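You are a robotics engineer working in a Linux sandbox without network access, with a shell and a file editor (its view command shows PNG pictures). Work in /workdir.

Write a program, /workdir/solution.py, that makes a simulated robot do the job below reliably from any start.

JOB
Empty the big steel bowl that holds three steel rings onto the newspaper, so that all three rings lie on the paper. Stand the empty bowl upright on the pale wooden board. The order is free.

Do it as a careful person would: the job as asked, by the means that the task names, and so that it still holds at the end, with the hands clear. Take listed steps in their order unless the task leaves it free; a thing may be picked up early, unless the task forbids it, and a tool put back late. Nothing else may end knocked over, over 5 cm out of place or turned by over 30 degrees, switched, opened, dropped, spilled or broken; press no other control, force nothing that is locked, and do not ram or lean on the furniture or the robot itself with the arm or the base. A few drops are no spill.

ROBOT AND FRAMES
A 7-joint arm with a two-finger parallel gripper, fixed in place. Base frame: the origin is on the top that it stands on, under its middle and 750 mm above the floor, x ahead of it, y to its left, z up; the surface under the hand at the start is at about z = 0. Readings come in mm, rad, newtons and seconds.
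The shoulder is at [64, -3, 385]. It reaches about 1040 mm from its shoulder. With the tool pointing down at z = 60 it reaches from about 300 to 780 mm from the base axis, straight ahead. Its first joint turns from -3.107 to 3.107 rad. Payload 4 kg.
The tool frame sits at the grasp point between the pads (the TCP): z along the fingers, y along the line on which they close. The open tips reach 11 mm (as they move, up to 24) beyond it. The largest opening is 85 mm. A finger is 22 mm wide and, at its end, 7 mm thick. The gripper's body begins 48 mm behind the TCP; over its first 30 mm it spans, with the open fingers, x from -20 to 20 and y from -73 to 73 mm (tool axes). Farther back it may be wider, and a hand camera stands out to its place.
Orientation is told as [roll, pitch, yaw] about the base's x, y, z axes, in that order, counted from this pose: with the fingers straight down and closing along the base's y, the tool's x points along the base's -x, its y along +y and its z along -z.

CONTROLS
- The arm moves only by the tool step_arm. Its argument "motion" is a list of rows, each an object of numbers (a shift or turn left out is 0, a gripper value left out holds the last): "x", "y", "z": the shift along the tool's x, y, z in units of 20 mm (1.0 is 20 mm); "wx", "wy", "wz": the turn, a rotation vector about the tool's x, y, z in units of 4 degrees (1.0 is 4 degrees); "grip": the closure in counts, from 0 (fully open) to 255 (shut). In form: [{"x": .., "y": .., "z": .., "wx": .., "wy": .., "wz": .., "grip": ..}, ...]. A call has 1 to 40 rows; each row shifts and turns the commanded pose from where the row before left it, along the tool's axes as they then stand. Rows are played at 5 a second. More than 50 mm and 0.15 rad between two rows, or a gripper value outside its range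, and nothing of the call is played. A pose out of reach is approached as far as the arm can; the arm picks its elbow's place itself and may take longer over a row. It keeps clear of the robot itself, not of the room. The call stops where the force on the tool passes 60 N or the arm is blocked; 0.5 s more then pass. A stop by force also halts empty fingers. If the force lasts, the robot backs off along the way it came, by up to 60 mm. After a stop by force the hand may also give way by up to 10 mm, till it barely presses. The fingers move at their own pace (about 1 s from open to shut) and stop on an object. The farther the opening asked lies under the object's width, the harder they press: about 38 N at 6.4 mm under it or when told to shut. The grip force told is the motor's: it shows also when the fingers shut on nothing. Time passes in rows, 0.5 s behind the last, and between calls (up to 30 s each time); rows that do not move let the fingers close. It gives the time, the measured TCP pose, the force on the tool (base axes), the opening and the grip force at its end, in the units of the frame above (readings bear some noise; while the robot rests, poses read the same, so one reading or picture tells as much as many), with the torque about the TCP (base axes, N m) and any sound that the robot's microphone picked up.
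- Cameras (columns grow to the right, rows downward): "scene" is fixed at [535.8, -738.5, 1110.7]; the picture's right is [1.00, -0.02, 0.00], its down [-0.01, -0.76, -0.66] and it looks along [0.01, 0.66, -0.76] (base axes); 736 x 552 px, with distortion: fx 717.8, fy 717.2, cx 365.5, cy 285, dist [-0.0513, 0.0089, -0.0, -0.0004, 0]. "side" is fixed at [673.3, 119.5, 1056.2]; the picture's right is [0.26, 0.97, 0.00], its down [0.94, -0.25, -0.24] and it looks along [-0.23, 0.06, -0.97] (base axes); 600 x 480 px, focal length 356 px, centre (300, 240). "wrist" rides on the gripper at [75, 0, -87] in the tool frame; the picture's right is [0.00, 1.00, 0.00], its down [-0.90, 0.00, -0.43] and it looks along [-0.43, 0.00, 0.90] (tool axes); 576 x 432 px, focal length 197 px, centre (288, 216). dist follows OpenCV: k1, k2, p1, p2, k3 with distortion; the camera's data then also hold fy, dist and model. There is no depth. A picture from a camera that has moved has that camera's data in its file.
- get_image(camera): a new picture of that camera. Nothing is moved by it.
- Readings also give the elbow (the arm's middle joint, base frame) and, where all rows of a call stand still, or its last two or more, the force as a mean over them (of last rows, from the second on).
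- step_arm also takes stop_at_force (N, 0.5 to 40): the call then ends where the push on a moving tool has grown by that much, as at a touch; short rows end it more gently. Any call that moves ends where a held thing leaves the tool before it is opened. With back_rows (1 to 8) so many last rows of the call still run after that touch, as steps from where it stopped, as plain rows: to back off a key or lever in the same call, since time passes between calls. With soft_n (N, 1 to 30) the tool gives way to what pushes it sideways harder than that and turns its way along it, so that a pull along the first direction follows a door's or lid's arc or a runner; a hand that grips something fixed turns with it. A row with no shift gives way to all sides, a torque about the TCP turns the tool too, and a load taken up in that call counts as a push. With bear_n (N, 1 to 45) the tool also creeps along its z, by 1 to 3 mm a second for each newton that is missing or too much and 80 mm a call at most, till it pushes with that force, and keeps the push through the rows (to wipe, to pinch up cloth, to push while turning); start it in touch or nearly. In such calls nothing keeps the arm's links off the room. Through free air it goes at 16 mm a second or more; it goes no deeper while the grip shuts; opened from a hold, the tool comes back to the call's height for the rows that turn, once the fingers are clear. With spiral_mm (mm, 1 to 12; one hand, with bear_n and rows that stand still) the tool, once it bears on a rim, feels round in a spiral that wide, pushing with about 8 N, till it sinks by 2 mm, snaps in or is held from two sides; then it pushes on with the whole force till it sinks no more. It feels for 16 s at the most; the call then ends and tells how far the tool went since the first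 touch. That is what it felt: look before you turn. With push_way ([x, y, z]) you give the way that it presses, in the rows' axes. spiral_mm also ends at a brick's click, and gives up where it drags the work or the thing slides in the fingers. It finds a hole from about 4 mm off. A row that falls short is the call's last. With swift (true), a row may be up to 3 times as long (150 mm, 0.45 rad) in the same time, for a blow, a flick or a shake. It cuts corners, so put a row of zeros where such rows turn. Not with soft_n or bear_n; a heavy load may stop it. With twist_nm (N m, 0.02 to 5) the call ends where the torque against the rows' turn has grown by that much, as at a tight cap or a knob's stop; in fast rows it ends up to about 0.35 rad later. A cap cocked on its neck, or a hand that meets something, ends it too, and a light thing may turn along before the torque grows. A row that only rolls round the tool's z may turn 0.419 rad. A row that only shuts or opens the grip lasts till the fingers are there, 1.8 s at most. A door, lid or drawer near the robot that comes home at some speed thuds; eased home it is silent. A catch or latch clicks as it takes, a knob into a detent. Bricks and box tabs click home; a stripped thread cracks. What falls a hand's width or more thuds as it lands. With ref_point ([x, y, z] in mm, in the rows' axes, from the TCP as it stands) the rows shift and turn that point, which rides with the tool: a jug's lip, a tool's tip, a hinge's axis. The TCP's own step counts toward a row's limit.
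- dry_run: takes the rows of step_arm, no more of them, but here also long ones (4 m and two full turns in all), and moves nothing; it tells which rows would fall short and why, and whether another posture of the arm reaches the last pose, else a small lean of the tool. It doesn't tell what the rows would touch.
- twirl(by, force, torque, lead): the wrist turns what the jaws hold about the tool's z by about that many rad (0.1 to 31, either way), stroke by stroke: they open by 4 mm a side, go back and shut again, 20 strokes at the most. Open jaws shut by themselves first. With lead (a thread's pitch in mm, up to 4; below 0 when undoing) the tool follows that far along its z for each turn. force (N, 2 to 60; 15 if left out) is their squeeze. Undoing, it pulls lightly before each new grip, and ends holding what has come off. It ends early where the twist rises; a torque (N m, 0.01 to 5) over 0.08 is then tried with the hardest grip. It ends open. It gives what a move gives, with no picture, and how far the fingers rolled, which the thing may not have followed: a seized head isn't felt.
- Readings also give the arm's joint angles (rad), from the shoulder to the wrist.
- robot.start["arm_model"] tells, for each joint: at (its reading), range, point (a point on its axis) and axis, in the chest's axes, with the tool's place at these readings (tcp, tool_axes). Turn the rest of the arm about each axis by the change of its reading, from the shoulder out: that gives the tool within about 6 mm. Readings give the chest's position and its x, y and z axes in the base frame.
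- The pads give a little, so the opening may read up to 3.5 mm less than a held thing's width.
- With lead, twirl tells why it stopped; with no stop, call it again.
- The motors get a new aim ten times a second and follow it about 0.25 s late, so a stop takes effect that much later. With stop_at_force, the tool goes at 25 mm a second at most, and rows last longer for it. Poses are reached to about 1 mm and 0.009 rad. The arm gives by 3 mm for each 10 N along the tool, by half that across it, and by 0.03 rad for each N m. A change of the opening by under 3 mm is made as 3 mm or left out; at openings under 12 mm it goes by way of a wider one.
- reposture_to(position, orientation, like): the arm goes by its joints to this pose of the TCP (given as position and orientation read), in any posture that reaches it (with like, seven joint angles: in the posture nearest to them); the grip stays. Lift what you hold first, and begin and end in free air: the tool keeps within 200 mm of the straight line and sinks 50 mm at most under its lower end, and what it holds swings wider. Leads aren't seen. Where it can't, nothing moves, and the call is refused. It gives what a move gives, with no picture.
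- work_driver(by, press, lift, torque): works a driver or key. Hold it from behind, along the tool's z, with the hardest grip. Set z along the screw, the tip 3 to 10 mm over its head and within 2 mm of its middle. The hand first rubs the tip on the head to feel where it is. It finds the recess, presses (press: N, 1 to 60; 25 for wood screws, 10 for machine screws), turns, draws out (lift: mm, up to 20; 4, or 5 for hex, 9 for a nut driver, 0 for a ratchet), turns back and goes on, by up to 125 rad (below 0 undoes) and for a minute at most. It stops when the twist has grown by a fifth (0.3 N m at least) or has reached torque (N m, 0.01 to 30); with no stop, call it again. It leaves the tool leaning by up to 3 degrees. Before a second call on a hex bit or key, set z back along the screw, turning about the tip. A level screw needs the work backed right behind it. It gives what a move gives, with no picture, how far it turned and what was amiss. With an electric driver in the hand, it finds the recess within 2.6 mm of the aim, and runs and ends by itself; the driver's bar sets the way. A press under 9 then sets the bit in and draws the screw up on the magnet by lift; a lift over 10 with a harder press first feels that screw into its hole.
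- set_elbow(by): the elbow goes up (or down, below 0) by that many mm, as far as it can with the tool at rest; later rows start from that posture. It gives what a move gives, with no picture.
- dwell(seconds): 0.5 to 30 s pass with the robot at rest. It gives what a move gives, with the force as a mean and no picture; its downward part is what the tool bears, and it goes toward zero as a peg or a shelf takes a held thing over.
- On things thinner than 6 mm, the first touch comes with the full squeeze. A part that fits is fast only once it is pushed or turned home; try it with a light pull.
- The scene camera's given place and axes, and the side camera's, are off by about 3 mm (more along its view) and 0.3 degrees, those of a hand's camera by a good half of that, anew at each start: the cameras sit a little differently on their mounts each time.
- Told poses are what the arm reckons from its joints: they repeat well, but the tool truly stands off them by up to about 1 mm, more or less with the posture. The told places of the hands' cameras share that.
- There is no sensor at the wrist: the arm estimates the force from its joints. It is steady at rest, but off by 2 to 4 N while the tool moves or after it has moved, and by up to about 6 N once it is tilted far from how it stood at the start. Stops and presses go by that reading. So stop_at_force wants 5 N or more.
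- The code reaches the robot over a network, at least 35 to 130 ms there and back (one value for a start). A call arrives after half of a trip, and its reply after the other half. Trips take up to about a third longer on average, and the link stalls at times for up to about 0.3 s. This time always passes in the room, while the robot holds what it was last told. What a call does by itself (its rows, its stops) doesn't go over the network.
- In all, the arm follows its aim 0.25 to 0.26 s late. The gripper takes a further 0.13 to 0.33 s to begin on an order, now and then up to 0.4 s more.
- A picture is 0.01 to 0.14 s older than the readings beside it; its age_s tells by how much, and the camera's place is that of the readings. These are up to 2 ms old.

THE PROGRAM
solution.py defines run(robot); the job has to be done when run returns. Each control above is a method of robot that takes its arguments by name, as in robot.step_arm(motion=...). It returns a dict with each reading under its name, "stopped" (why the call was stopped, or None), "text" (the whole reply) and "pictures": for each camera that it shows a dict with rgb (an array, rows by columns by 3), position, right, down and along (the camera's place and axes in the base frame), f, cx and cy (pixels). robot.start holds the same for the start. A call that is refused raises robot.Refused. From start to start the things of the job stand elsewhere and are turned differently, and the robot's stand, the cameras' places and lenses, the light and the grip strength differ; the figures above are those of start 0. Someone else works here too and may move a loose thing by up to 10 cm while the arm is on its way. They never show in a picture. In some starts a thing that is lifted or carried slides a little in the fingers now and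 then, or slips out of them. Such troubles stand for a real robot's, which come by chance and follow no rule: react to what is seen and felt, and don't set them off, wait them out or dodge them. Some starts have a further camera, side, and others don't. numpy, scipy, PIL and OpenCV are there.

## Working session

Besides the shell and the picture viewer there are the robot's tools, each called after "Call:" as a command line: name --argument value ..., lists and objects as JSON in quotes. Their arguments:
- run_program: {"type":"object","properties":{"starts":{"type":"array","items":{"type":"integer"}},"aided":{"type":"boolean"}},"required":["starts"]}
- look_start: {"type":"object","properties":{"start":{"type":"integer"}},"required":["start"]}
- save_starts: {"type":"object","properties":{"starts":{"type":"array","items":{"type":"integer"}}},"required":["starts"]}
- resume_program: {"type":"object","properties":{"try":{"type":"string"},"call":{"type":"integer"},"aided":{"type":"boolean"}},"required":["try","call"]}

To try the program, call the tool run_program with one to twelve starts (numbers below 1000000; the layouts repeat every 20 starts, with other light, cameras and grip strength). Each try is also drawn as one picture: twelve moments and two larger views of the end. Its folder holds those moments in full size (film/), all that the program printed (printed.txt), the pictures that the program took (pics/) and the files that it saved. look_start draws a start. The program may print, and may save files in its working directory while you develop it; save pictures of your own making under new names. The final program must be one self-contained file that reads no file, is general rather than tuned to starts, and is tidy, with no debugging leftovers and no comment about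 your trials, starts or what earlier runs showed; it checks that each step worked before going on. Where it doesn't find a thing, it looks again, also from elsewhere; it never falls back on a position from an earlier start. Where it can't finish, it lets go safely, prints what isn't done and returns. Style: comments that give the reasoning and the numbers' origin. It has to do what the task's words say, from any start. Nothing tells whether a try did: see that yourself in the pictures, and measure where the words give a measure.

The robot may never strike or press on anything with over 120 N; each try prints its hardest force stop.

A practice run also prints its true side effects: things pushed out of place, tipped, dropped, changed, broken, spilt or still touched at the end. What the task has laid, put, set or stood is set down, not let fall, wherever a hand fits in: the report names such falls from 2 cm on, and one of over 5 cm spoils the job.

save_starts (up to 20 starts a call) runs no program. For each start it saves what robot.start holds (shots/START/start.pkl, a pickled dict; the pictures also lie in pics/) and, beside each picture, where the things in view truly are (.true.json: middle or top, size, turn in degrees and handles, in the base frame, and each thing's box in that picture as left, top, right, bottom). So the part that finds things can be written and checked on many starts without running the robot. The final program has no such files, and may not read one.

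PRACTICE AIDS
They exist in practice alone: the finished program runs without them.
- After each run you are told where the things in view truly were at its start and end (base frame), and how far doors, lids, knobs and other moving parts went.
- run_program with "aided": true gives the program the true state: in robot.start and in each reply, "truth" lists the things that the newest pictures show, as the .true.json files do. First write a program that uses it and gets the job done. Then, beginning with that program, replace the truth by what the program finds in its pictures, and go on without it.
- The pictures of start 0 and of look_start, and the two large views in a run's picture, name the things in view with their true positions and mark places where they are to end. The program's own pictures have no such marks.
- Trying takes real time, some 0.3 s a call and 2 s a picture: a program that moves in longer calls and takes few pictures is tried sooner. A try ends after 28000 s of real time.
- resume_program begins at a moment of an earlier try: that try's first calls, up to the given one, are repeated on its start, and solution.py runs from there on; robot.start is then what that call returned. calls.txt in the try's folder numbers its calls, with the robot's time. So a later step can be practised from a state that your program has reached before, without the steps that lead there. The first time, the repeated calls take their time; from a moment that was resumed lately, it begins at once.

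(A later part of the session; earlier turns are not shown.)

View /workdir/runs/007_start1/film.png

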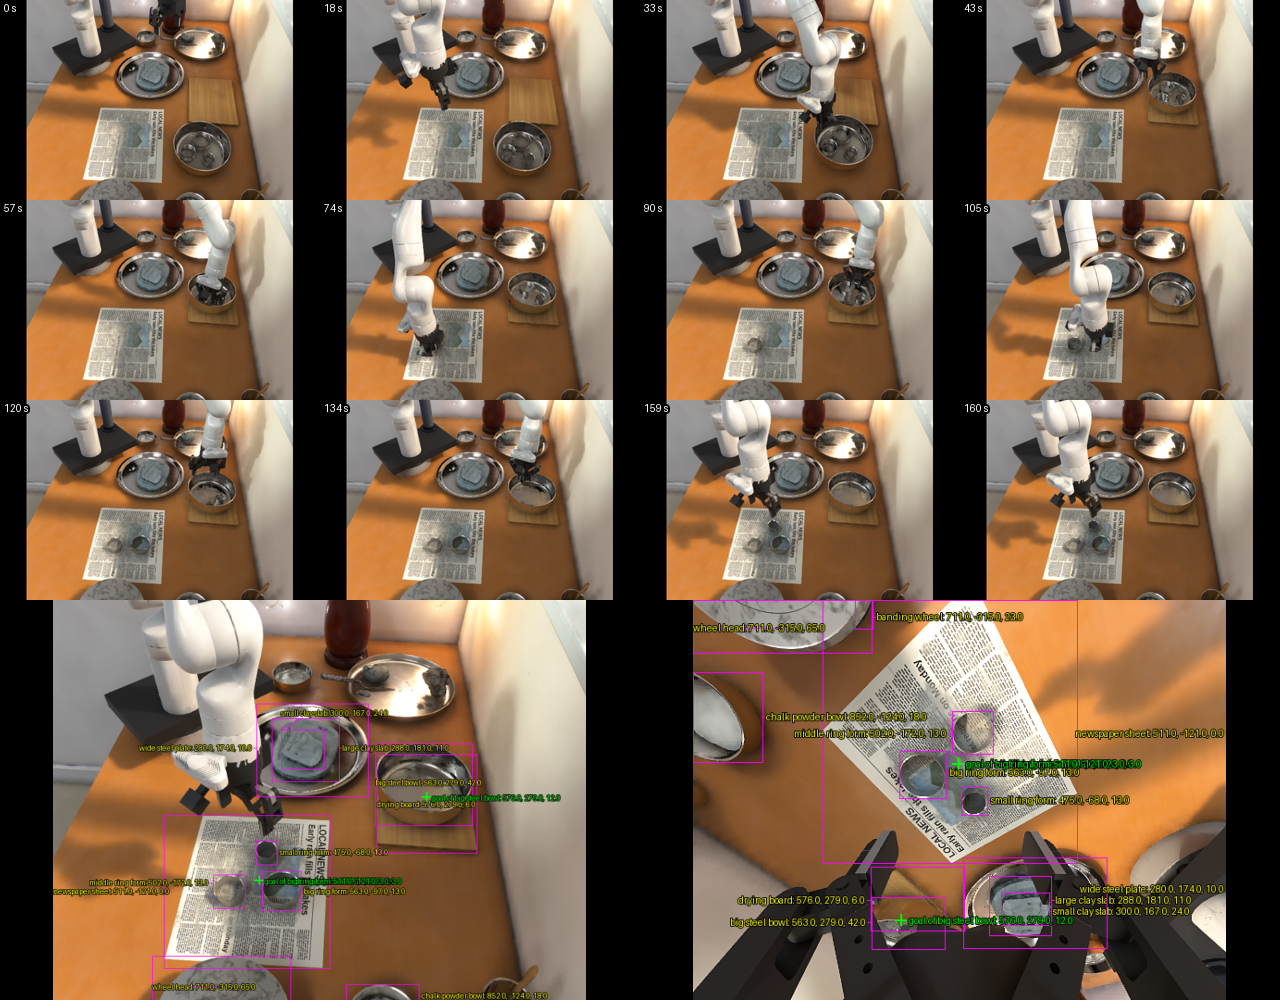

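Call:
run_program --starts '[3,6,16,22,24,39]' --aided true

```text
start 3: the program ran to its end; ended at 159 s after 101 calls; force stops 0; side effects: none; picture: runs/008_start3/film.png
truly, at the start (base frame, mm): small ring form middle [733.0, 41.0, 17.0], turned -45.0 degrees; newspaper sheet middle [474.0, -85.0, 0.0], its own corners [[265.0, -78.0, 0.0], [502.0, -292.0, 1.0], [683.0, -91.0, 0.0], [445.0, 123.0, 1.0]], 100% lying open; middle ring form middle [682.0, 99.0, 17.0], turned -45.0 degrees; big ring form middle [753.0, 117.0, 17.0], turned -45.0 degrees; big steel bowl middle [728.0, 85.0, 30.0], turned -45.0 degrees; drying board top [576.0, 332.0, 12.0], turned -44.0 degrees; drying board middle [576.0, 332.0, 6.0], turned -44.0 degrees; small clay slab middle [264.0, 202.0, 24.0]; large clay slab middle [253.0, 216.0, 11.0]; wide steel plate middle [244.0, 210.0, 10.0], turned -45.0 degrees; clay scrap middle [183.0, 479.0, 7.0]; clay spatula middle [149.0, 485.0, 24.0], turned 47.0 degrees; rough clay lump middle [296.0, 636.0, 37.0]; deep steel plate middle [223.0, 572.0, 12.0], turned -45.0 degrees
truly, at the end (base frame, mm): small ring form middle [464.0, -137.0, 13.0], turned -93.0 degrees; newspaper sheet middle [474.0, -85.0, 0.0], its own corners [[265.0, -78.0, 0.0], [502.0, -292.0, 1.0], [683.0, -92.0, 0.0], [446.0, 123.0, 1.0]], 100% lying open; middle ring form middle [530.0, -89.0, 13.0], turned -45.0 degrees; big ring form middle [450.0, -34.0, 13.0], turned -94.0 degrees; big steel bowl middle [573.0, 325.0, 42.0], turned -26.0 degrees; drying board top [576.0, 332.0, 12.0], turned -44.0 degrees; wheel head middle [675.0, -279.0, 65.0], turned to 0.0 degrees (shut 0.0, open 360.0); banding wheel middle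 [675.0, -279.0, 23.0], turned -45.0 degrees; chalk powder bowl middle [817.0, -88.0, 18.0], turned -45.0 degrees; small clay slab middle [264.0, 202.0, 24.0]; large clay slab middle [253.0, 216.0, 11.0]; wide steel plate middle [244.0, 210.0, 10.0], turned -45.0 degrees
truly, parts that move: wheel head turns from 0 (shut) to 360 (open) degrees: 0 at the start, 0 to 0 on the way, 0 at the end
524.6, 296.6, 116.3] o=[0.005, 0.0, 2.058] F=[0.8, 1.2, -1.4] T=[0.06, 0.38, -0.05] op=4.8/30 q=[0.5, 0.9, -0.1, 1.4, 0.2, 0.8, -1.8]  
      TRUE big ring form [553.0, 312.0, 98.0] 0
#84 step_arm {'rows': 8} t=136.0 p=[513.1, 145.1, 116.0] o=[0.005, -0.006, 1.822] F=[0.4, 1.1, -0.9] T=[-0.1, 0.24, 0.18] op=4.8/30 q=[0.2, 0.8, -0.1, 1.7, 0.1, 0.6, -1.7]  
      TRUE big ring form [545.0, 153.0, 98.0] 0
#85 step_arm {'rows': 3} t=137.2 p=[513.5, 146.2, 68.1] o=[0.005, -0.006, 1.824] F=[-0.3, 0.4, 0.5] T=[0.04, -0.06, -0.01] op=4.8/30 q=[0.3, 0.9, -0.1, 1.7, 0.1, 0.5, -1.7]  
      TRUE big ring form [545.0, 154.0, 50.0] 0
#86 step_arm {'rows': 11} t=140.0 p=[425.1, -14.5, 68.1] o=[0.003, 0.0, 0.902] F=[1.2, 1.0, -1.1] T=[0.05, 0.43, -0.06] op=4.8/30 q=[0.0, 0.8, 0.1, 2.1, -0.2, 0.2, -2.0]  
      TRUE big ring form [450.0, -35.0, 50.0] 0
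#87 image wrist
#88 image scene
#89 image side
  saw paper [475. -80.] 2.41 score 0.77
#90 image wrist
  saw held 70 opening 4.8 [450.2 -36.5] 62.9 score 0.45
#91 step_arm {'stop_at_force': 6, 'rows': 14} t=144.3 p=[424.9, -13.7, 30.7] o=[0.003, 0.0, 0.902] F=[0.4, -0.1, 2.3] T=[0.26, -0.01, 0.33] op=4.8/30 q=[-0.0, 0.9, 0.0, 2.1, -0.2, 0.1, -2.0] STOP stopped in row 14: the force on the tool changed by as much as was asked; the commanded pose now lies on the row's line, as far along as the tool got 
      TRUE big ring form [450.0, -34.0, 13.0] 0
#92 step_arm {'rows': 2, 'g': 195} t=145.7 p=[424.8, -13.7, 30.6] o=[0.003, 0.0, 0.902] F=[0.9, -0.1, 0.9] T=[0.22, 0.04, 0.31] op=20.0/0 q=[-0.0, 0.9, 0.0, 2.1, -0.2, 0.1, -2.0]  
#93 step_arm {'rows': 6} t=147.5 p=[424.8, -14.3, 130.2] o=[0.001, -0.002, 0.904] F=[1.2, -0.5, -1.7] T=[0.08, 0.15, -0.11] op=20.0/0 q=[0.1, 0.6, 0.1, 2.1, -0.2, 0.4, -2.0]  
#94 image wrist
  saw laid 70 [449.1 -36. ] 26.0 score 0.84
#95 step_arm {'rows': 2, 'g': 0} t=149.6 p=[424.8, -14.4, 129.7] o=[0.003, 0.0, 0.904] F=[1.2, -0.5, -1.6] T=[0.08, 0.15, -0.1] op=84.8/0 q=[0.1, 0.6, 0.1, 2.1, -0.2, 0.4, -2.0]  
#96 step_arm {'rows': 20} t=154.2 p=[520.4, 336.8, 104.0] o=[0.003, -0.002, 2.562] F=[-0.3, -0.6, -0.7] T=[0.27, -0.22, 0.14] op=84.8/0 q=[0.5, 1.0, -0.2, 1.4, 0.2, 0.8, -1.4]  
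#97 image wrist
  saw bowl [574.1 324.7] 72.0 score 0.56
  saw board [627.  33.] 1.47 score 0.01
#98 step_arm {'rows': 17} t=158.6 p=[476.7, -86.8, 199.4] o=[0.0, -0.002, 1.815] F=[0.0, 0.8, -0.9] T=[-0.02, 0.34, -0.09] op=84.8/0 q=[-0.3, 0.6, -0.1, 1.9, 0.1, 0.7, -1.2]  
#99 image wrist
#100 image scene
#101 image side

start 6: the program ran to its end; ended at 153 s after 101 calls; force stops 0; side effects: none; picture: runs/008_start6/film.png
truly, at the start (base frame, mm): small ring form middle [845.0, 104.0, 17.0], turned 133.0 degrees; newspaper sheet middle [545.0, -155.0, 0.0], its own corners [[335.0, -149.0, 0.0], [573.0, -363.0, 1.0], [754.0, -162.0, 0.0], [516.0, 52.0, 1.0]], 100% lying open; middle ring form middle [895.0, 44.0, 17.0], turned 133.0 degrees; big ring form middle [823.0, 29.0, 17.0], turned 133.0 degrees; big steel bowl middle [849.0, 60.0, 30.0], turned 133.0 degrees; drying board top [591.0, 313.0, 12.0], turned -40.0 degrees; wheel head middle [746.0, -350.0, 65.0], turned to 0.0 degrees (shut 0.0, open 360.0); banding wheel middle [746.0, -350.0, 23.0], turned -45.0 degrees
truly, at the end (base frame, mm): small ring form middle [542.0, -211.0, 13.0], turned 59.0 degrees; newspaper sheet middle [545.0, -155.0, 0.0], its own corners [[335.0, -149.0, 0.0], [573.0, -363.0, 1.0], [754.0, -162.0, 0.0], [516.0, 52.0, 1.0]], 100% lying open; middle ring form middle [600.0, -153.0, 13.0], turned 124.0 degrees; big ring form middle [507.0, -118.0, 13.0], turned 80.0 degrees; big steel bowl middle [589.0, 302.0, 42.0], turned 153.0 degrees; drying board top [591.0, 313.0, 12.0], turned -40.0 degrees; wheel head middle [746.0, -350.0, 65.0], turned to 0.0 degrees (shut 0.0, open 360.0); banding wheel middle [746.0, -350.0, 23.0],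 turned -45.0 degrees; chalk powder bowl middle [887.0, -159.0, 18.0], turned -45.0 degrees; small clay slab middle [335.0, 132.0, 24.0]; large clay slab middle [324.0, 146.0, 11.0]; wide steel plate middle [315.0, 139.0, 10.0], turned -45.0 degrees
truly, parts that move: wheel head turns from 0 (shut) to 360 (open) degrees: 0 at the start, 0 to 0 on the way, 0 at the end
.7 p=[600.5, 302.6, 117.3] o=[0.002, 0.0, 2.016] F=[1.3, -0.3, -1.2] T=[0.24, 0.08, -0.01] op=4.1/26 q=[0.4, 1.0, -0.1, 1.1, 0.1, 1.0, -1.7]  
      TRUE big ring form [571.0, 289.0, 99.0] 0
#84 step_arm {'rows': 10} t=128.3 p=[553.7, 114.8, 117.9] o=[0.0, -0.003, 1.749] F=[2.2, 1.7, -1.4] T=[-0.18, 0.26, 0.08] op=4.1/26 q=[0.2, 0.8, -0.1, 1.6, 0.1, 0.7, -1.7]  
      TRUE big ring form [521.0, 109.0, 100.0] 0
#85 step_arm {'rows': 3} t=129.5 p=[552.7, 114.4, 69.3] o=[0.0, -0.002, 1.75] F=[2.2, 1.6, 0.7] T=[-0.04, 0.16, 0.1] op=4.1/26 q=[0.2, 0.9, -0.1, 1.6, 0.1, 0.6, -1.7]  
      TRUE big ring form [520.0, 109.0, 51.0] 0
#86 step_arm {'rows': 14} t=132.9 p=[527.2, -144.5, 69.3] o=[0.0, 0.0, 0.668] F=[1.3, 0.8, -1.0] T=[-0.06, 0.14, 0.07] op=4.1/26 q=[-0.2, 0.9, 0.1, 1.7, -0.2, 0.5, -2.0]  
      TRUE big ring form [507.0, -119.0, 51.0] 0
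#87 image wrist
#88 image scene
#89 image side
  saw paper [ 545. -155.] 2.41 score 0.87
#90 image wrist
  saw held 70 opening 4.1 [ 506.3 -120. ] 63.6 score 0.41
#91 step_arm {'stop_at_force': 6, 'rows': 14} t=137.2 p=[526.8, -144.2, 30.8] o=[0.0, 0.0, 0.67] F=[2.7, -1.1, 0.1] T=[0.25, 0.26, 0.09] op=4.1/26 q=[-0.2, 1.0, 0.1, 1.7, -0.2, 0.5, -2.0] STOP stopped in row 14: the force on the tool changed by as much as was asked; the commanded pose now lies on the row's line, as far along as the tool got 
      TRUE big ring form [507.0, -118.0, 13.0] 0
#92 step_arm {'rows': 2, 'g': 195} t=138.6 p=[526.7, -144.1, 30.8] o=[0.0, 0.0, 0.67] F=[2.7, -0.9, -0.8] T=[0.25, 0.28, 0.09] op=20.0/0 q=[-0.2, 1.0, 0.1, 1.7, -0.2, 0.5, -2.0]  
#93 step_arm {'rows': 6} t=140.4 p=[527.1, -144.0, 130.3] o=[0.0, 0.0, 0.67] F=[0.5, -0.2, -4.5] T=[0.06, -0.05, 0.07] op=20.0/0 q=[-0.2, 0.8, 0.2, 1.7, -0.2, 0.7, -2.0]  
#94 image wrist
  saw laid 70 [ 504.5 -119.3] 26.0 score 0.77
#95 step_arm {'rows': 2, 'g': 0} t=142.6 p=[527.5, -144.4, 129.9] o=[0.0, 0.0, 0.67] F=[0.1, -0.5, -3.6] T=[0.27, -0.08, 0.05] op=84.7/0 q=[-0.2, 0.8, 0.2, 1.7, -0.2, 0.7, -2.0]  
#96 step_arm {'rows': 22} t=147.6 p=[537.0, 314.8, 104.7] o=[0.002, 0.004, 2.523] F=[2.5, -1.5, -1.6] T=[0.24, 0.22, 0.19] op=84.7/0 q=[0.5, 1.0, -0.2, 1.4, 0.3, 0.8, -1.4]  
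#97 image wrist
  saw bowl [590.3 302.5] 72.0 score 0.56
  saw board [710.  68.] 2.15 score 0.01
#98 step_arm {'rows': 19} t=152.5 p=[545.3, -158.2, 198.2] o=[0.004, -0.005, 1.709] F=[2.1, -0.6, -0.1] T=[0.1, 0.23, 0.08] op=84.7/0 q=[-0.4, 0.7, -0.1, 1.6, 0.1, 0.9, -1.2]  
#99 image wrist
#100 image scene
#101 image side

start 16: the program ran to its end; ended at 153 s after 101 calls; force stops 0; side effects: none; picture: runs/008_start16/film.png
truly, at the start (base frame, mm): small ring form middle [498.0, 588.0, 17.0], turned -3.0 degrees; newspaper sheet middle [445.0, 275.0, 0.0], its own corners [[292.0, 132.0, 0.0], [612.0, 149.0, 1.0], [598.0, 418.0, 0.0], [278.0, 401.0, 1.0]], 100% lying open; middle ring form middle [420.0, 597.0, 17.0], turned -3.0 degrees; big ring form middle [461.0, 658.0, 17.0], turned -3.0 degrees; big steel bowl middle [464.0, 618.0, 30.0], turned -3.0 degrees; drying board top [210.0, 605.0, 12.0], turned 0.0 degrees; wheel head middle [725.0, 280.0, 65.0], turned to 0.0 degrees (shut 0.0, open 360.0); banding wheel middle [725.0, 280.0, 23.0], turned 0.0 degrees; small clay slab middle [94.0, 330.0, 24.0]
truly, at the end (base frame, mm): small ring form middle [476.0, 231.0, 13.0], turned -47.0 degrees; newspaper sheet middle [445.0, 275.0, 0.0], its own corners [[292.0, 132.0, 0.0], [612.0, 149.0, 1.0], [598.0, 418.0, 0.0], [278.0, 402.0, 1.0]], 100% lying open; middle ring form middle [435.0, 351.0, 13.0], turned -77.0 degrees; big ring form middle [408.0, 322.0, 27.0], turned -64.0 degrees; big steel bowl middle [219.0, 590.0, 42.0], turned 6.0 degrees; drying board top [210.0, 605.0, 12.0], turned 0.0 degrees; wheel head middle [725.0, 280.0, 65.0], turned to 0.0 degrees (shut 0.0, open 360.0); banding wheel middle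 [725.0, 280.0, 23.0], turned 0.0 degrees; chalk powder bowl middle [690.0, 515.0, 18.0], turned 0.0 degrees; small clay slab middle [94.0, 330.0, 24.0]; large clay slab middle [76.0, 332.0, 11.0]; wide steel plate middle [74.0, 321.0, 10.0], turned 0.0 degrees; drying board middle [210.0, 605.0, 6.0], turned 0.0 degrees
truly, parts that move: wheel head turns from 0 (shut) to 360 (open) degrees: 0 at the start, 0 to 0 on the way, 0 at the end
5, 0.1, 0.8, -1.8]  
      TRUE big ring form [210.0, 564.0, 99.0] 0
#84 step_arm {'rows': 9} t=132.0 p=[325.2, 430.5, 115.6] o=[-0.002, 0.0, 2.463] F=[0.1, 2.5, 0.9] T=[-0.22, -0.09, -0.05] op=4.1/32 q=[1.0, 0.8, -0.1, 1.6, 0.1, 0.7, -1.8]  
      TRUE big ring form [345.0, 456.0, 99.0] 0
#85 step_arm {'rows': 3} t=133.2 p=[325.3, 431.3, 67.9] o=[-0.002, 0.002, 2.463] F=[-0.9, 1.4, -1.3] T=[-0.08, -0.24, 0.02] op=4.1/31 q=[1.0, 0.9, -0.1, 1.6, 0.1, 0.6, -1.8]  
      TRUE big ring form [345.0, 457.0, 51.0] 0
#86 step_arm {'rows': 10} t=135.8 p=[372.3, 312.7, 68.0] o=[-0.002, -0.005, 1.643] F=[-2.1, 1.9, -2.0] T=[-0.07, -0.4, -0.04] op=4.1/32 q=[0.8, 0.8, 0.1, 1.9, -0.2, 0.4, -2.1]  
      TRUE big ring form [405.0, 316.0, 51.0] 0
#87 image wrist
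#88 image scene
#89 image side
  saw paper [445. 275.] 0.05 score 0.70
#90 image wrist
  saw held 70 opening 4.1 [402.5 315.4] 63.4 score 0.40
#91 step_arm {'stop_at_force': 6, 'rows': 14} t=138.6 p=[372.9, 313.4, 53.8] o=[-0.009, -0.011, 1.644] F=[0.4, 1.1, -0.4] T=[0.01, -0.22, 0.06] op=4.1/32 q=[0.8, 0.9, 0.1, 1.9, -0.2, 0.4, -2.1] STOP stopped in row 7: the force on the tool changed by as much as was asked; the commanded pose now lies on the row's line, as far along as the tool got 
      TRUE big ring form [405.0, 317.0, 37.0] 1
#92 step_arm {'rows': 2, 'g': 195} t=140.0 p=[371.8, 313.3, 53.7] o=[-0.001, 0.002, 1.644] F=[-1.2, 1.4, 0.6] T=[-0.09, -0.42, 0.14] op=20.1/0 q=[0.8, 0.9, 0.1, 1.9, -0.2, 0.4, -2.1]  
      TRUE middle ring form [435.0, 351.0, 13.0] 0
      TRUE big ring form [408.0, 322.0, 27.0] 26
#93 step_arm {'rows': 5} t=141.6 p=[372.5, 314.0, 130.4] o=[0.002, 0.007, 1.644] F=[0.3, 0.8, 0.0] T=[0.0, -0.14, -0.13] op=20.1/0 q=[0.9, 0.7, 0.2, 1.9, -0.2, 0.6, -2.1]  
#94 image wrist
  saw laid 70 [407.  322.5] 26.0 score 0.60
#95 step_arm {'rows': 2, 'g': 0} t=143.7 p=[372.4, 314.1, 129.7] o=[0.004, 0.009, 1.644] F=[0.1, 1.0, 0.0] T=[0.0, -0.18, -0.01] op=84.8/0 q=[0.9, 0.7, 0.2, 1.9, -0.2, 0.6, -2.1]  
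#96 step_arm {'rows': 19} t=148.1 p=[171.1, 562.9, 104.9] o=[0.007, -0.003, -3.019] F=[-0.9, 1.4, -1.7] T=[-0.14, -0.45, 0.13] op=84.8/0 q=[1.3, 1.0, -0.2, 1.3, 0.2, 0.9, -1.4]  
#97 image wrist
  saw bowl [219.6 589.2] 72.0 score 0.55
  saw board [192. 596.] 2.95 score 0.00
#98 step_arm {'rows': 16} t=152.3 p=[446.0, 274.3, 198.4] o=[-0.002, -0.003, 2.543] F=[-1.8, 1.4, -0.7] T=[-0.09, -0.37, 0.13] op=84.8/0 q=[0.5, 0.6, -0.1, 1.7, 0.1, 0.8, -1.3]  
#99 image wrist
#100 image scene
#101 image side

start 22: the program ran to its end; ended at 154 s after 101 calls; force stops 0; side effects: none; picture: runs/008_start22/film.png
truly, at the start (base frame, mm): small ring form middle [716.0, 105.0, 17.0], turned -127.0 degrees; newspaper sheet middle [474.0, -85.0, 0.0], its own corners [[265.0, -78.0, 0.0], [502.0, -292.0, 1.0], [683.0, -91.0, 0.0], [445.0, 123.0, 1.0]], 100% lying open; middle ring form middle [767.0, 165.0, 17.0], turned -127.0 degrees; big ring form middle [794.0, 96.0, 17.0], turned -127.0 degrees; big steel bowl middle [759.0, 116.0, 30.0], turned -127.0 degrees; drying board top [541.0, 315.0, 12.0], turned -45.0 degrees; drying board middle [541.0, 315.0, 6.0], turned -45.0 degrees; small clay slab middle [264.0, 202.0, 24.0]; clay scrap middle [183.0, 479.0, 7.0]; large clay slab middle [253.0, 216.0, 11.0]; rough clay lump middle [296.0, 636.0, 37.0]; clay spatula middle [149.0, 485.0, 24.0], turned 47.0 degrees; wide steel plate middle [244.0, 210.0, 10.0], turned -45.0 degrees; deep steel plate middle [223.0, 572.0, 12.0], turned -45.0 degrees; clay ball middle [146.0, 556.0, 21.0]; tall vase middle [14.0, 564.0, 214.0], turned -45.0 degrees
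truly, at the end (base frame, mm): small ring form middle [533.0, -99.0, 13.0], turned 145.0 degrees; newspaper sheet middle [474.0, -85.0, 0.0], its own corners [[264.0, -78.0, 0.0], [503.0, -292.0, 1.0], [683.0, -91.0, 0.0], [445.0, 123.0, 1.0]], 100% lying open; middle ring form middle [466.0, -141.0, 13.0], turned 163.0 degrees; big ring form middle [473.0, -31.0, 13.0], turned -174.0 degrees; big steel bowl middle [537.0, 301.0, 42.0], turned -112.0 degrees; drying board top [541.0, 315.0, 12.0], turned -45.0 degrees; wheel head middle [675.0, -279.0, 65.0], turned to 0.0 degrees (shut 0.0, open 360.0); banding wheel middle [675.0, -279.0, 23.0], turned -45.0 degrees; chalk powder bowl middle [817.0, -88.0, 18.0], turned -45.0 degrees; small clay slab middle [264.0, 202.0, 24.0]; large clay slab middle [253.0, 216.0, 11.0]; wide steel plate middle [244.0, 210.0, 10.0], turned -45.0 degrees
truly, parts that move: wheel head turns from 0 (shut) to 360 (open) degrees: 0 at the start, 0 to 0 on the way, 0 at the end
 ring form [575.0, 281.0, 63.0] 0
#82 image wrist
  saw held 70 opening 3.6 [575.9 283.2] 72.9 score 0.46
#83 step_arm {'rows': 6} t=129.7 p=[484.9, 278.9, 113.3] o=[0.005, -0.002, 2.059] F=[-0.3, -0.7, -0.1] T=[-0.09, -0.08, 0.22] op=3.6/37 q=[0.5, 0.8, -0.1, 1.6, 0.1, 0.7, -1.7]  
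      TRUE big ring form [513.0, 293.0, 99.0] 0
#84 step_arm {'rows': 9} t=132.0 p=[502.6, 117.5, 113.8] o=[0.007, 0.0, 1.777] F=[-0.8, 0.0, -0.3] T=[-0.24, -0.17, 0.01] op=3.6/37 q=[0.2, 0.8, -0.0, 1.8, 0.1, 0.6, -1.7]  
      TRUE big ring form [533.0, 124.0, 99.0] 0
#85 step_arm {'rows': 3} t=133.2 p=[502.7, 117.9, 68.5] o=[0.002, 0.004, 1.768] F=[-1.4, -0.9, 0.1] T=[0.12, -0.16, 0.04] op=3.6/37 q=[0.2, 0.9, -0.0, 1.8, 0.0, 0.5, -1.7]  
      TRUE big ring form [534.0, 123.0, 54.0] 0
#86 step_arm {'rows': 10} t=135.8 p=[448.6, -10.3, 68.4] o=[0.0, 0.002, 0.915] F=[-0.2, 0.6, -0.3] T=[-0.1, -0.21, 0.0] op=3.6/36 q=[0.0, 0.8, 0.1, 2.1, -0.3, 0.3, -1.9]  
      TRUE big ring form [473.0, -31.0, 54.0] 0
#87 image wrist
#88 image scene
#89 image side
  saw paper [473. -88.] 2.41 score 0.86
#90 image wrist
  saw held 70 opening 3.6 [476.7 -30.9] 63.4 score 0.35
#91 step_arm {'stop_at_force': 6, 'rows': 14} t=139.7 p=[448.6, -10.3, 28.1] o=[0.002, 0.002, 0.916] F=[-0.3, -0.8, 0.8] T=[0.07, -0.19, 0.16] op=3.6/37 q=[0.0, 0.9, 0.1, 2.1, -0.3, 0.2, -1.9]  
      TRUE big ring form [473.0, -31.0, 14.0] 0
#92 step_arm {'rows': 2, 'g': 195} t=141.2 p=[448.6, -10.3, 28.2] o=[0.002, 0.002, 0.916] F=[-0.3, -0.8, 0.9] T=[0.07, -0.22, 0.14] op=20.0/0 q=[0.0, 0.9, 0.1, 2.1, -0.3, 0.2, -1.9]  
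#93 step_arm {'rows': 7} t=143.2 p=[448.5, -10.5, 130.6] o=[-0.001, 0.002, 0.916] F=[0.0, 0.2, -0.3] T=[-0.26, -0.05, -0.03] op=20.0/0 q=[0.1, 0.6, 0.2, 2.1, -0.2, 0.5, -2.0]  
#94 image wrist
  saw laid 70 [474.1 -32.3] 26.0 score 0.74
#95 step_arm {'rows': 2, 'g': 0} t=145.3 p=[448.5, -10.5, 130.3] o=[0.0, 0.002, 0.916] F=[0.0, 0.2, -0.3] T=[-0.3, -0.05, -0.01] op=85.2/0 q=[0.1, 0.6, 0.2, 2.1, -0.2, 0.5, -2.0]  
#96 step_arm {'rows': 20} t=149.8 p=[483.4, 316.1, 105.1] o=[0.002, -0.002, 2.571] F=[-1.3, -0.9, 0.8] T=[-0.05, -0.3, -0.06] op=85.2/0 q=[0.5, 0.9, -0.2, 1.5, 0.2, 0.7, -1.4]  
#97 image wrist
  saw bowl [537.9 303.1] 72.0 score 0.60
  saw board [678. 157.] 2.62 score 0.01
#98 step_arm {'rows': 16} t=154.0 p=[475.4, -88.0, 199.3] o=[-0.002, 0.0, 1.808] F=[-1.1, 0.5, -0.3] T=[-0.05, -0.12, 0.0] op=85.2/0 q=[-0.3, 0.5, -0.1, 1.9, 0.1, 0.7, -1.2]  
#99 image wrist
#100 image scene
#101 image side

start 24: the program ran to its end; ended at 155 s after 101 calls; force stops 0; side effects: none; picture: runs/008_start24/film.png
truly, at the start (base frame, mm): small ring form middle [792.0, 85.0, 17.0], turned 139.0 degrees; newspaper sheet middle [545.0, -155.0, 0.0], its own corners [[335.0, -149.0, 0.0], [573.0, -363.0, 1.0], [754.0, -162.0, 0.0], [516.0, 52.0, 1.0]], 100% lying open; middle ring form middle [848.0, 31.0, 17.0], turned 139.0 degrees; big ring form middle [778.0, 8.0, 17.0], turned 139.0 degrees; big steel bowl middle [800.0, 41.0, 30.0], turned 139.0 degrees; drying board top [615.0, 260.0, 12.0], turned -54.0 degrees; clay scrap middle [254.0, 408.0, 7.0]; clay spatula middle [220.0, 414.0, 24.0], turned 47.0 degrees; small clay slab middle [335.0, 132.0, 24.0]; large clay slab middle [324.0, 146.0, 11.0]; wide steel plate middle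 [315.0, 139.0, 10.0], turned -45.0 degrees; tall vase middle [85.0, 493.0, 214.0], turned -45.0 degrees; clay ball middle [216.0, 486.0, 21.0]; deep steel plate middle [294.0, 501.0, 12.0], turned -45.0 degrees; rough clay lump middle [367.0, 565.0, 37.0]; small steel bowl middle [85.0, 294.0, 18.0], turned -45.0 degrees
truly, at the end (base frame, mm): small ring form middle [539.0, -209.0, 13.0], turned 56.0 degrees; newspaper sheet middle [548.0, -161.0, 0.0], its own corners [[339.0, -153.0, 0.0], [576.0, -369.0, 1.0], [758.0, -169.0, 0.0], [521.0, 46.0, 1.0]], 100% lying open; middle ring form middle [508.0, -112.0, 13.0], turned 96.0 degrees; big ring form middle [600.0, -143.0, 13.0], turned 149.0 degrees; big steel bowl middle [604.0, 266.0, 42.0], turned 164.0 degrees; drying board top [615.0, 260.0, 12.0], turned -54.0 degrees; wheel head middle [746.0, -350.0, 65.0], turned to 0.0 degrees (shut 0.0, open 360.0); banding wheel middle [746.0, -350.0, 23.0], turned -45.0 degrees; chalk powder bowl middle [887.0, -159.0, 18.0], turned -45.0 degrees; small clay slab middle [335.0, 132.0, 24.0]; large clay slab middle [324.0, 146.0, 11.0]; wide steel plate middle [315.0, 139.0, 10.0], turned -45.0 degrees
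truly, parts that move: wheel head turns from 0 (shut) to 360 (open) degrees: 0 at the start, 0 to 0 on the way, 0 at the end
[-0.003, -0.003, 1.955] F=[0.3, -0.7, 0.0] T=[0.3, 0.03, -0.08] op=4.8/34 q=[0.4, 0.9, -0.1, 1.4, 0.1, 0.8, -1.7]  
      TRUE middle ring form [580.0, 257.0, 99.0] 0
#84 step_arm {'rows': 9} t=132.4 p=[556.8, 82.9, 114.4] o=[0.0, 0.002, 1.688] F=[1.2, 1.7, 0.9] T=[-0.25, 0.27, -0.05] op=4.8/34 q=[0.1, 0.8, -0.1, 1.6, 0.1, 0.7, -1.7]  
      TRUE middle ring form [582.0, 86.0, 99.0] 0
#85 step_arm {'rows': 3} t=133.6 p=[556.8, 83.0, 68.0] o=[0.0, 0.002, 1.69] F=[1.6, 0.1, 1.6] T=[0.11, 0.21, -0.01] op=4.8/34 q=[0.1, 0.9, -0.0, 1.7, 0.1, 0.6, -1.7]  
      TRUE middle ring form [582.0, 86.0, 52.0] 0
#86 step_arm {'rows': 11} t=136.3 p=[489.0, -93.8, 68.4] o=[-0.002, 0.0, 0.752] F=[0.8, 0.4, 0.5] T=[-0.09, 0.03, -0.06] op=4.8/34 q=[-0.1, 0.8, 0.1, 1.9, -0.2, 0.4, -2.0]  
      TRUE middle ring form [507.0, -112.0, 53.0] 0
#87 image wrist
#88 image scene
#89 image side
  saw paper [ 548. -161.] 2.41 score 0.87
#90 image wrist
  saw held 56 opening 4.8 [ 506.6 -113.4] 62.1 score 0.42
#91 step_arm {'stop_at_force': 6, 'rows': 14} t=140.4 p=[489.9, -93.7, 28.5] o=[-0.002, 0.0, 0.754] F=[0.5, 1.0, 1.3] T=[0.13, -0.08, -0.01] op=4.8/34 q=[-0.2, 0.9, 0.1, 1.9, -0.2, 0.3, -2.0] STOP stopped in row 14: the force on the tool changed by as much as was asked; the commanded pose now lies on the row's line, as far along as the tool got 
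      TRUE middle ring form [508.0, -112.0, 13.0] 0
#92 step_arm {'rows': 2, 'g': 195} t=141.9 p=[489.9, -93.6, 28.4] o=[-0.002, 0.0, 0.754] F=[0.5, 0.8, 0.9] T=[0.14, -0.09, -0.02] op=20.0/0 q=[-0.2, 0.9, 0.1, 1.9, -0.2, 0.3, -2.0]  
#93 step_arm {'rows': 7} t=143.9 p=[489.2, -93.7, 130.0] o=[-0.002, 0.0, 0.754] F=[0.1, 0.1, -0.7] T=[0.05, -0.02, -0.13] op=20.0/0 q=[-0.1, 0.7, 0.2, 1.9, -0.2, 0.6, -2.0]  
#94 image wrist
  saw laid 56 [ 505.4 -112.7] 26.0 score 0.84
#95 step_arm {'rows': 2, 'g': 0} t=146.1 p=[489.5, -93.8, 130.2] o=[0.005, 0.002, 0.749] F=[0.6, 0.4, 0.2] T=[0.07, -0.04, -0.18] op=85.1/0 q=[-0.1, 0.7, 0.2, 1.9, -0.2, 0.6, -2.0]  
#96 step_arm {'rows': 20} t=150.6 p=[553.4, 283.5, 105.6] o=[-0.002, -0.007, 2.463] F=[0.1, -1.6, 0.2] T=[0.34, -0.03, -0.06] op=85.1/0 q=[0.4, 1.0, -0.2, 1.4, 0.2, 0.8, -1.4]  
#97 image wrist
  saw bowl [604.2 267. ] 69.0 score 0.57
  saw board [724. 171.] 2.72 score 0.00
#98 step_arm {'rows': 17} t=154.9 p=[544.5, -155.5, 201.0] o=[-0.003, -0.001, 1.712] F=[0.7, 0.7, 0.2] T=[0.04, 0.33, -0.24] op=85.1/0 q=[-0.4, 0.7, -0.1, 1.6, 0.1, 0.9, -1.2]  
#99 image wrist
#100 image scene
#101 image side

start 39: the program ran to its end; ended at 160 s after 101 calls; force stops 0; side effects: none; picture: runs/008_start39/film.png
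truly, at the start (base frame, mm): small ring form middle [845.0, 40.0, 17.0], turned -36.0 degrees; newspaper sheet middle [545.0, -155.0, 0.0], its own corners [[335.0, -149.0, 0.0], [573.0, -363.0, 1.0], [754.0, -162.0, 0.0], [516.0, 52.0, 1.0]], 100% lying open; middle ring form middle [785.0, 91.0, 17.0], turned -36.0 degrees; big ring form middle [853.0, 119.0, 17.0], turned -36.0 degrees; big steel bowl middle [833.0, 84.0, 30.0], turned -36.0 degrees; drying board top [612.0, 244.0, 12.0], turned -45.0 degrees; clay scrap middle [254.0, 408.0, 7.0]; rough clay lump middle [367.0, 565.0, 37.0]; clay spatula middle [220.0, 414.0, 24.0], turned 47.0 degrees; small clay slab middle [335.0, 132.0, 24.0]; deep steel plate middle [294.0, 501.0, 12.0], turned -45.0 degrees; drying board middle [612.0, 244.0, 6.0], turned -45.0 degrees; large clay slab middle [324.0, 146.0, 11.0]; wide steel plate middle [315.0, 139.0, 10.0], turned -45.0 degrees; clay ball middle [216.0, 486.0, 21.0]; tall vase middle [85.0, 493.0, 214.0], turned -45.0 degrees
truly, at the end (base frame, mm): small ring form middle [536.0, -210.0, 13.0], turned -99.0 degrees; newspaper sheet middle [545.0, -155.0, 0.0], its own corners [[335.0, -149.0, 0.0], [573.0, -363.0, 1.0], [754.0, -162.0, 0.0], [516.0, 52.0, 1.0]], 100% lying open; middle ring form middle [601.0, -156.0, 13.0], turned -49.0 degrees; big ring form middle [518.0, -108.0, 13.0], turned -88.0 degrees; big steel bowl middle [605.0, 244.0, 42.0], turned -17.0 degrees; drying board top [612.0, 244.0, 12.0], turned -45.0 degrees; wheel head middle [746.0, -350.0, 65.0], turned to 0.0 degrees (shut 0.0, open 360.0); banding wheel middle [746.0, -350.0, 23.0], turned -45.0 degrees; chalk powder bowl middle [887.0, -159.0, 18.0], turned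 -45.0 degrees; small clay slab middle [335.0, 132.0, 24.0]; large clay slab middle [324.0, 146.0, 11.0]; wide steel plate middle [315.0, 139.0, 10.0], turned -45.0 degrees
truly, parts that move: wheel head turns from 0 (shut) to 360 (open) degrees: 0 at the start, 0 to 0 on the way, 0 at the end
 221.0, 116.5] o=[0.005, 0.007, 1.918] F=[1.3, 1.0, 2.1] T=[0.11, 0.07, 0.2] op=3.5/26 q=[0.4, 0.9, -0.1, 1.5, 0.1, 0.8, -1.7]  
      TRUE big ring form [583.0, 232.0, 98.0] 1
#84 step_arm {'rows': 9} t=136.6 p=[559.3, 59.2, 116.8] o=[0.0, 0.0, 1.639] F=[0.9, 2.2, 2.1] T=[-0.24, 0.04, -0.02] op=3.5/25 q=[0.1, 0.8, -0.0, 1.7, 0.0, 0.7, -1.6]  
      TRUE big ring form [592.0, 61.0, 99.0] 0
#85 step_arm {'rows': 3} t=137.8 p=[559.3, 59.6, 69.2] o=[0.0, 0.0, 1.64] F=[2.0, 0.7, 1.4] T=[0.12, 0.21, 0.26] op=3.5/26 q=[0.1, 0.9, -0.0, 1.7, 0.0, 0.6, -1.6]  
      TRUE big ring form [592.0, 62.0, 51.0] 0
#86 step_arm {'rows': 11} t=140.6 p=[495.2, -84.5, 69.7] o=[-0.002, 0.002, 0.777] F=[2.3, 2.2, 0.8] T=[-0.28, 0.2, 0.03] op=3.5/26 q=[-0.1, 0.8, 0.1, 1.9, -0.2, 0.4, -2.0]  
      TRUE big ring form [518.0, -108.0, 52.0] 0
#87 image wrist
#88 image scene
#89 image side
  saw paper [ 542. -157.] 2.41 score 0.88
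#90 image wrist
  saw held 70 opening 3.5 [ 517.7 -108.5] 64.2 score 0.46
#91 step_arm {'stop_at_force': 6, 'rows': 14} t=144.9 p=[495.3, -85.2, 31.0] o=[-0.002, 0.002, 0.771] F=[-0.1, 1.2, 3.4] T=[-0.16, -0.14, 0.15] op=3.5/26 q=[-0.1, 0.9, 0.1, 1.9, -0.3, 0.4, -1.9] STOP stopped in row 14: the force on the tool changed by as much as was asked; the commanded pose now lies on the row's line, as far along as the tool got 
      TRUE big ring form [518.0, -108.0, 13.0] 0
#92 step_arm {'rows': 2, 'g': 195} t=146.3 p=[495.1, -85.2, 30.9] o=[-0.002, 0.002, 0.771] F=[0.0, 1.3, 2.5] T=[-0.21, -0.13, 0.13] op=19.8/0 q=[-0.1, 0.9, 0.1, 1.9, -0.3, 0.4, -1.9]  
#93 step_arm {'rows': 6} t=148.2 p=[495.3, -84.4, 130.2] o=[-0.002, 0.0, 0.771] F=[-0.5, 1.3, 0.4] T=[-0.07, -0.28, -0.04] op=19.8/0 q=[-0.1, 0.7, 0.2, 1.9, -0.2, 0.6, -2.0]  
#94 image wrist
  saw laid 70 [ 517.1 -108.6] 26.0 score 0.88
#95 step_arm {'rows': 2, 'g': 0} t=150.3 p=[495.3, -84.6, 129.7] o=[-0.002, 0.002, 0.771] F=[-0.5, 1.3, 0.3] T=[-0.08, -0.29, -0.04] op=85.1/0 q=[-0.1, 0.7, 0.2, 1.9, -0.2, 0.6, -2.0]  
#96 step_arm {'rows': 20} t=154.9 p=[553.0, 261.7, 105.3] o=[0.005, 0.0, 2.436] F=[-0.3, 0.0, 1.4] T=[-0.02, -0.06, 0.24] op=85.1/0 q=[0.4, 0.9, -0.2, 1.4, 0.2, 0.8, -1.3]  
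#97 image wrist
  saw bowl [606.1 243.3] 72.0 score 0.61
  saw board [556. 330.] 2.76 score 0.00
#98 step_arm {'rows': 17} t=159.3 p=[544.9, -157.4, 197.4] o=[-0.001, -0.007, 1.714] F=[-0.5, 1.9, 2.7] T=[-0.19, -0.24, 0.03] op=85.1/0 q=[-0.4, 0.7, -0.1, 1.6, 0.0, 0.9, -1.1]  
#99 image wrist
#100 image scene
#101 image side
```

```bash
cd /workdir; cat > sh.sh <<'E'
#!/bin/bash
# usage: sh.sh rundir from to
f=$1/trace.txt; [ -f $f ] || f=$1/printed.txt
awk -v a=$2 -v b=$3 '/^#/{n=substr($1,2)+0} n>=a&&n<=b' $f | sed -E "s/ T=\[[^]]*\]//; s/ o=\[[^]]*\]//; s/step_arm //; s/ q=\[[^]]*\]//; s/stop_at_force/sf/; s/'//g; s/\.0([],])/\1/g" | grep -v "image\|plan\|reposture" | cut -c1-${4:-170}
E
chmod +x sh.sh; ./sh.sh runs/008_start16 30 70; echo; grep -n -B4 "TRUE newsp" runs/008_start24/printed.txt | tail -n +4 | cut -c1-220; grep -h STOP runs/008*/printed.txt | grep -v "as much as was asked" | cut -c1-400
```

```text
#30 {rows: 2} t=53.3 p=[247.4, 545.4, 71.4] F=[-2, 0.8, -2.5] op=19.6/0  
#31 {sf: 8, rows: 6} t=55.1 p=[247.2, 544.4, 46] F=[0.7, 2.1, -2.2] op=19.6/0  
#32 {rows: 2, g: 255} t=56.8 p=[247.2, 544.4, 46.1] F=[0.8, 2.3, -1.6] op=5.6/34  
      TRUE small ring form [264, 552, 29] 0
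#33 {rows: 4} t=58.2 p=[246.7, 543.8, 81.7] F=[-0.3, 1.9, 0.7] op=5.6/34  
      TRUE small ring form [263, 552, 64] 0
  saw held 42 opening 5.6 [264.4 550.3] 76.6 score 0.29
#35 {rows: 5} t=59.9 p=[195.4, 555.4, 116.7] F=[-1.8, 1.9, -0.1] op=5.6/34  
      TRUE small ring form [211, 565, 99] 0
#36 {rows: 10} t=62.5 p=[332.3, 433.8, 116.6] F=[-1.1, 1.7, -0.6] op=5.6/34  
      TRUE small ring form [350, 438, 99] 0
#37 {rows: 3} t=63.7 p=[332, 433.4, 68.4] F=[-0.3, 1, 0.1] op=5.6/34  
      TRUE small ring form [349, 438, 51] 0
#38 {rows: 12} t=66.8 p=[458.6, 234.1, 68.5] F=[-2.5, 1.4, 0.8] op=5.6/34  
      TRUE small ring form [476, 231, 54] 0
  saw paper [445. 275.] 0.05 score 0.93
  saw held 42 opening 5.6 [478.5 231.9] 63.4 score 0.23
#43 {sf: 6, rows: 14} t=70.8 p=[459.1, 234.6, 28] F=[-1.4, 2.3, 0.8] op=5.6/34  
      TRUE small ring form [477, 231, 13] 0
#44 {rows: 2, g: 195} t=72.2 p=[459, 234.5, 28] F=[-1.4, 2.3, 0.9] op=20.1/0  
#45 {rows: 7} t=74.3 p=[458.7, 234.1, 130.4] F=[-0.6, 0.5, 0.9] op=20.1/0  
  saw laid 42 [475.6 230.3] 26.0 score 0.67
#47 {rows: 2, g: 0} t=76.6 p=[458.7, 234.1, 130] F=[-0.6, 0.5, 0.8] op=85.2/0  
#48 {rows: 22} t=81.6 p=[173, 562.4, 103.5] F=[-0.6, 1.4, -0.7] op=85.2/0  
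  saw bowl [220.8 588. ] 72.0 score 0.60
  saw board [363. 599.] 0.56 score 0.00
  saw ring 70 [225.7 625.1] 41.0 score 0.74
  saw ring 56 [180.2 561.4] 41.0 score 0.79
#50 {rows: 2, g: 195} t=84.3 p=[172.7, 562, 103.9] F=[0.8, 1.5, -1.3] op=20.1/0  
#51 {rows: 2} t=85.3 p=[212.1, 564.7, 104.6] F=[-1.4, 2.2, 0.6] op=20.1/0  
#52 {rows: 4} t=86.7 p=[172.9, 587, 78] F=[1.2, 0.9, -0.6] op=20.1/0  
  saw ring 56 [180.2 562.8] 41.0 score 0.73
#54 {rows: 2} t=87.9 p=[173.6, 589.1, 71] F=[-0.9, 1.6, 1.5] op=20.1/0  
#55 {sf: 8, rows: 6} t=89.7 p=[173.3, 588, 44.7] F=[-0.7, 1.4, -0.8] op=20.1/0  
#56 {rows: 2, g: 255} t=91.3 p=[173, 587.8, 46] F=[-0.7, 1.9, -1.5] op=4.8/33  
      TRUE middle ring form [179, 564, 29] 0
#57 {rows: 4} t=92.7 p=[173.2, 588.2, 82.4] F=[-0.5, 0.8, -1.1] op=4.4/33  
      TRUE middle ring form [180, 564, 62] 0
  saw held 56 opening 4.4 [181.1 566. ] 77.4 score 0.34
#59 {rows: 4} t=94.2 p=[205.6, 589.7, 117.1] F=[1, 1.6, -1.3] op=4.4/32  
      TRUE middle ring form [211, 565, 97] 0
#60 {rows: 11} t=97.0 p=[351.8, 449.6, 116.6] F=[0, 1.9, -0.4] op=4.4/32  
      TRUE middle ring form [349, 425, 97] 0
#61 {rows: 3} t=98.4 p=[352, 449.8, 68.3] F=[-2, 0.1, 0.8] op=4.4/33  
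      TRUE middle ring form [349, 425, 49] 0
#62 {rows: 18} t=101.5 p=[482.7, 335.1, 69.9] F=[-0.8, 0.6, 0] op=0.0/29 STOP stopped in row 14: the held thing left the tool; the commanded pose is now the measured one 
      TRUE middle ring form [433, 350, 13] 0
  saw paper [445. 275.] 0.05 score 0.81
  saw held 56 opening 0.0 [457.2 329.5] 64.9 score 0.24
#67 {sf: 6, rows: 14} t=105.6 p=[482.5, 335.2, 27.7] F=[0.4, 0.8, -0.4] op=0.0/29  
#68 {rows: 2, g: 195} t=107.4 p=[482.5, 335.1, 27.7] F=[0.3, 0.8, -0.4] op=20.1/0  
#69 {rows: 7} t=109.4 p=[482.7, 334.9, 130.1] F=[-0.7, 1.5, -1.9] op=20.1/0  
  saw laid 56 [501.  297.5] 26.0 score 0.22

--
88-#42 image wrist
89-  saw held 42 opening 5.5 [ 537.9 -210.3] 60.6 score 0.24
90-#43 step_arm {'stop_at_force': 6, 'rows': 14} t=70.8 p=[530.5, -194.0, 27.1] o=[0.004, -0.005, 0.597] F=[-0.2, -0.1, 2.7] T=[0.02, -0.12, 0.07] op=5.5/36 q=[-0.3, 1.0, 0.2, 1.6, -0.3, 0.5, -1.9] STOP stopped in row 14
91-      TRUE small ring form [540.0, -210.0, 13.0] 0
92:      TRUE newspaper sheet [548.0, -161.0, 0.0] None
#62 step_arm {'rows': 18} t=101.5 p=[482.7, 335.1, 69.9] o=[0.001, -0.003, 1.745] F=[-0.8, 0.6, 0.0] T=[0.09, -0.27, 0.02] op=0.0/29 q=[0.7, 1.0, 0.1, 1.5, -0.1, 0.7, -2.0] STOP stopped in row 14: the held thing left the tool; the commanded pose is now the measured one 
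```

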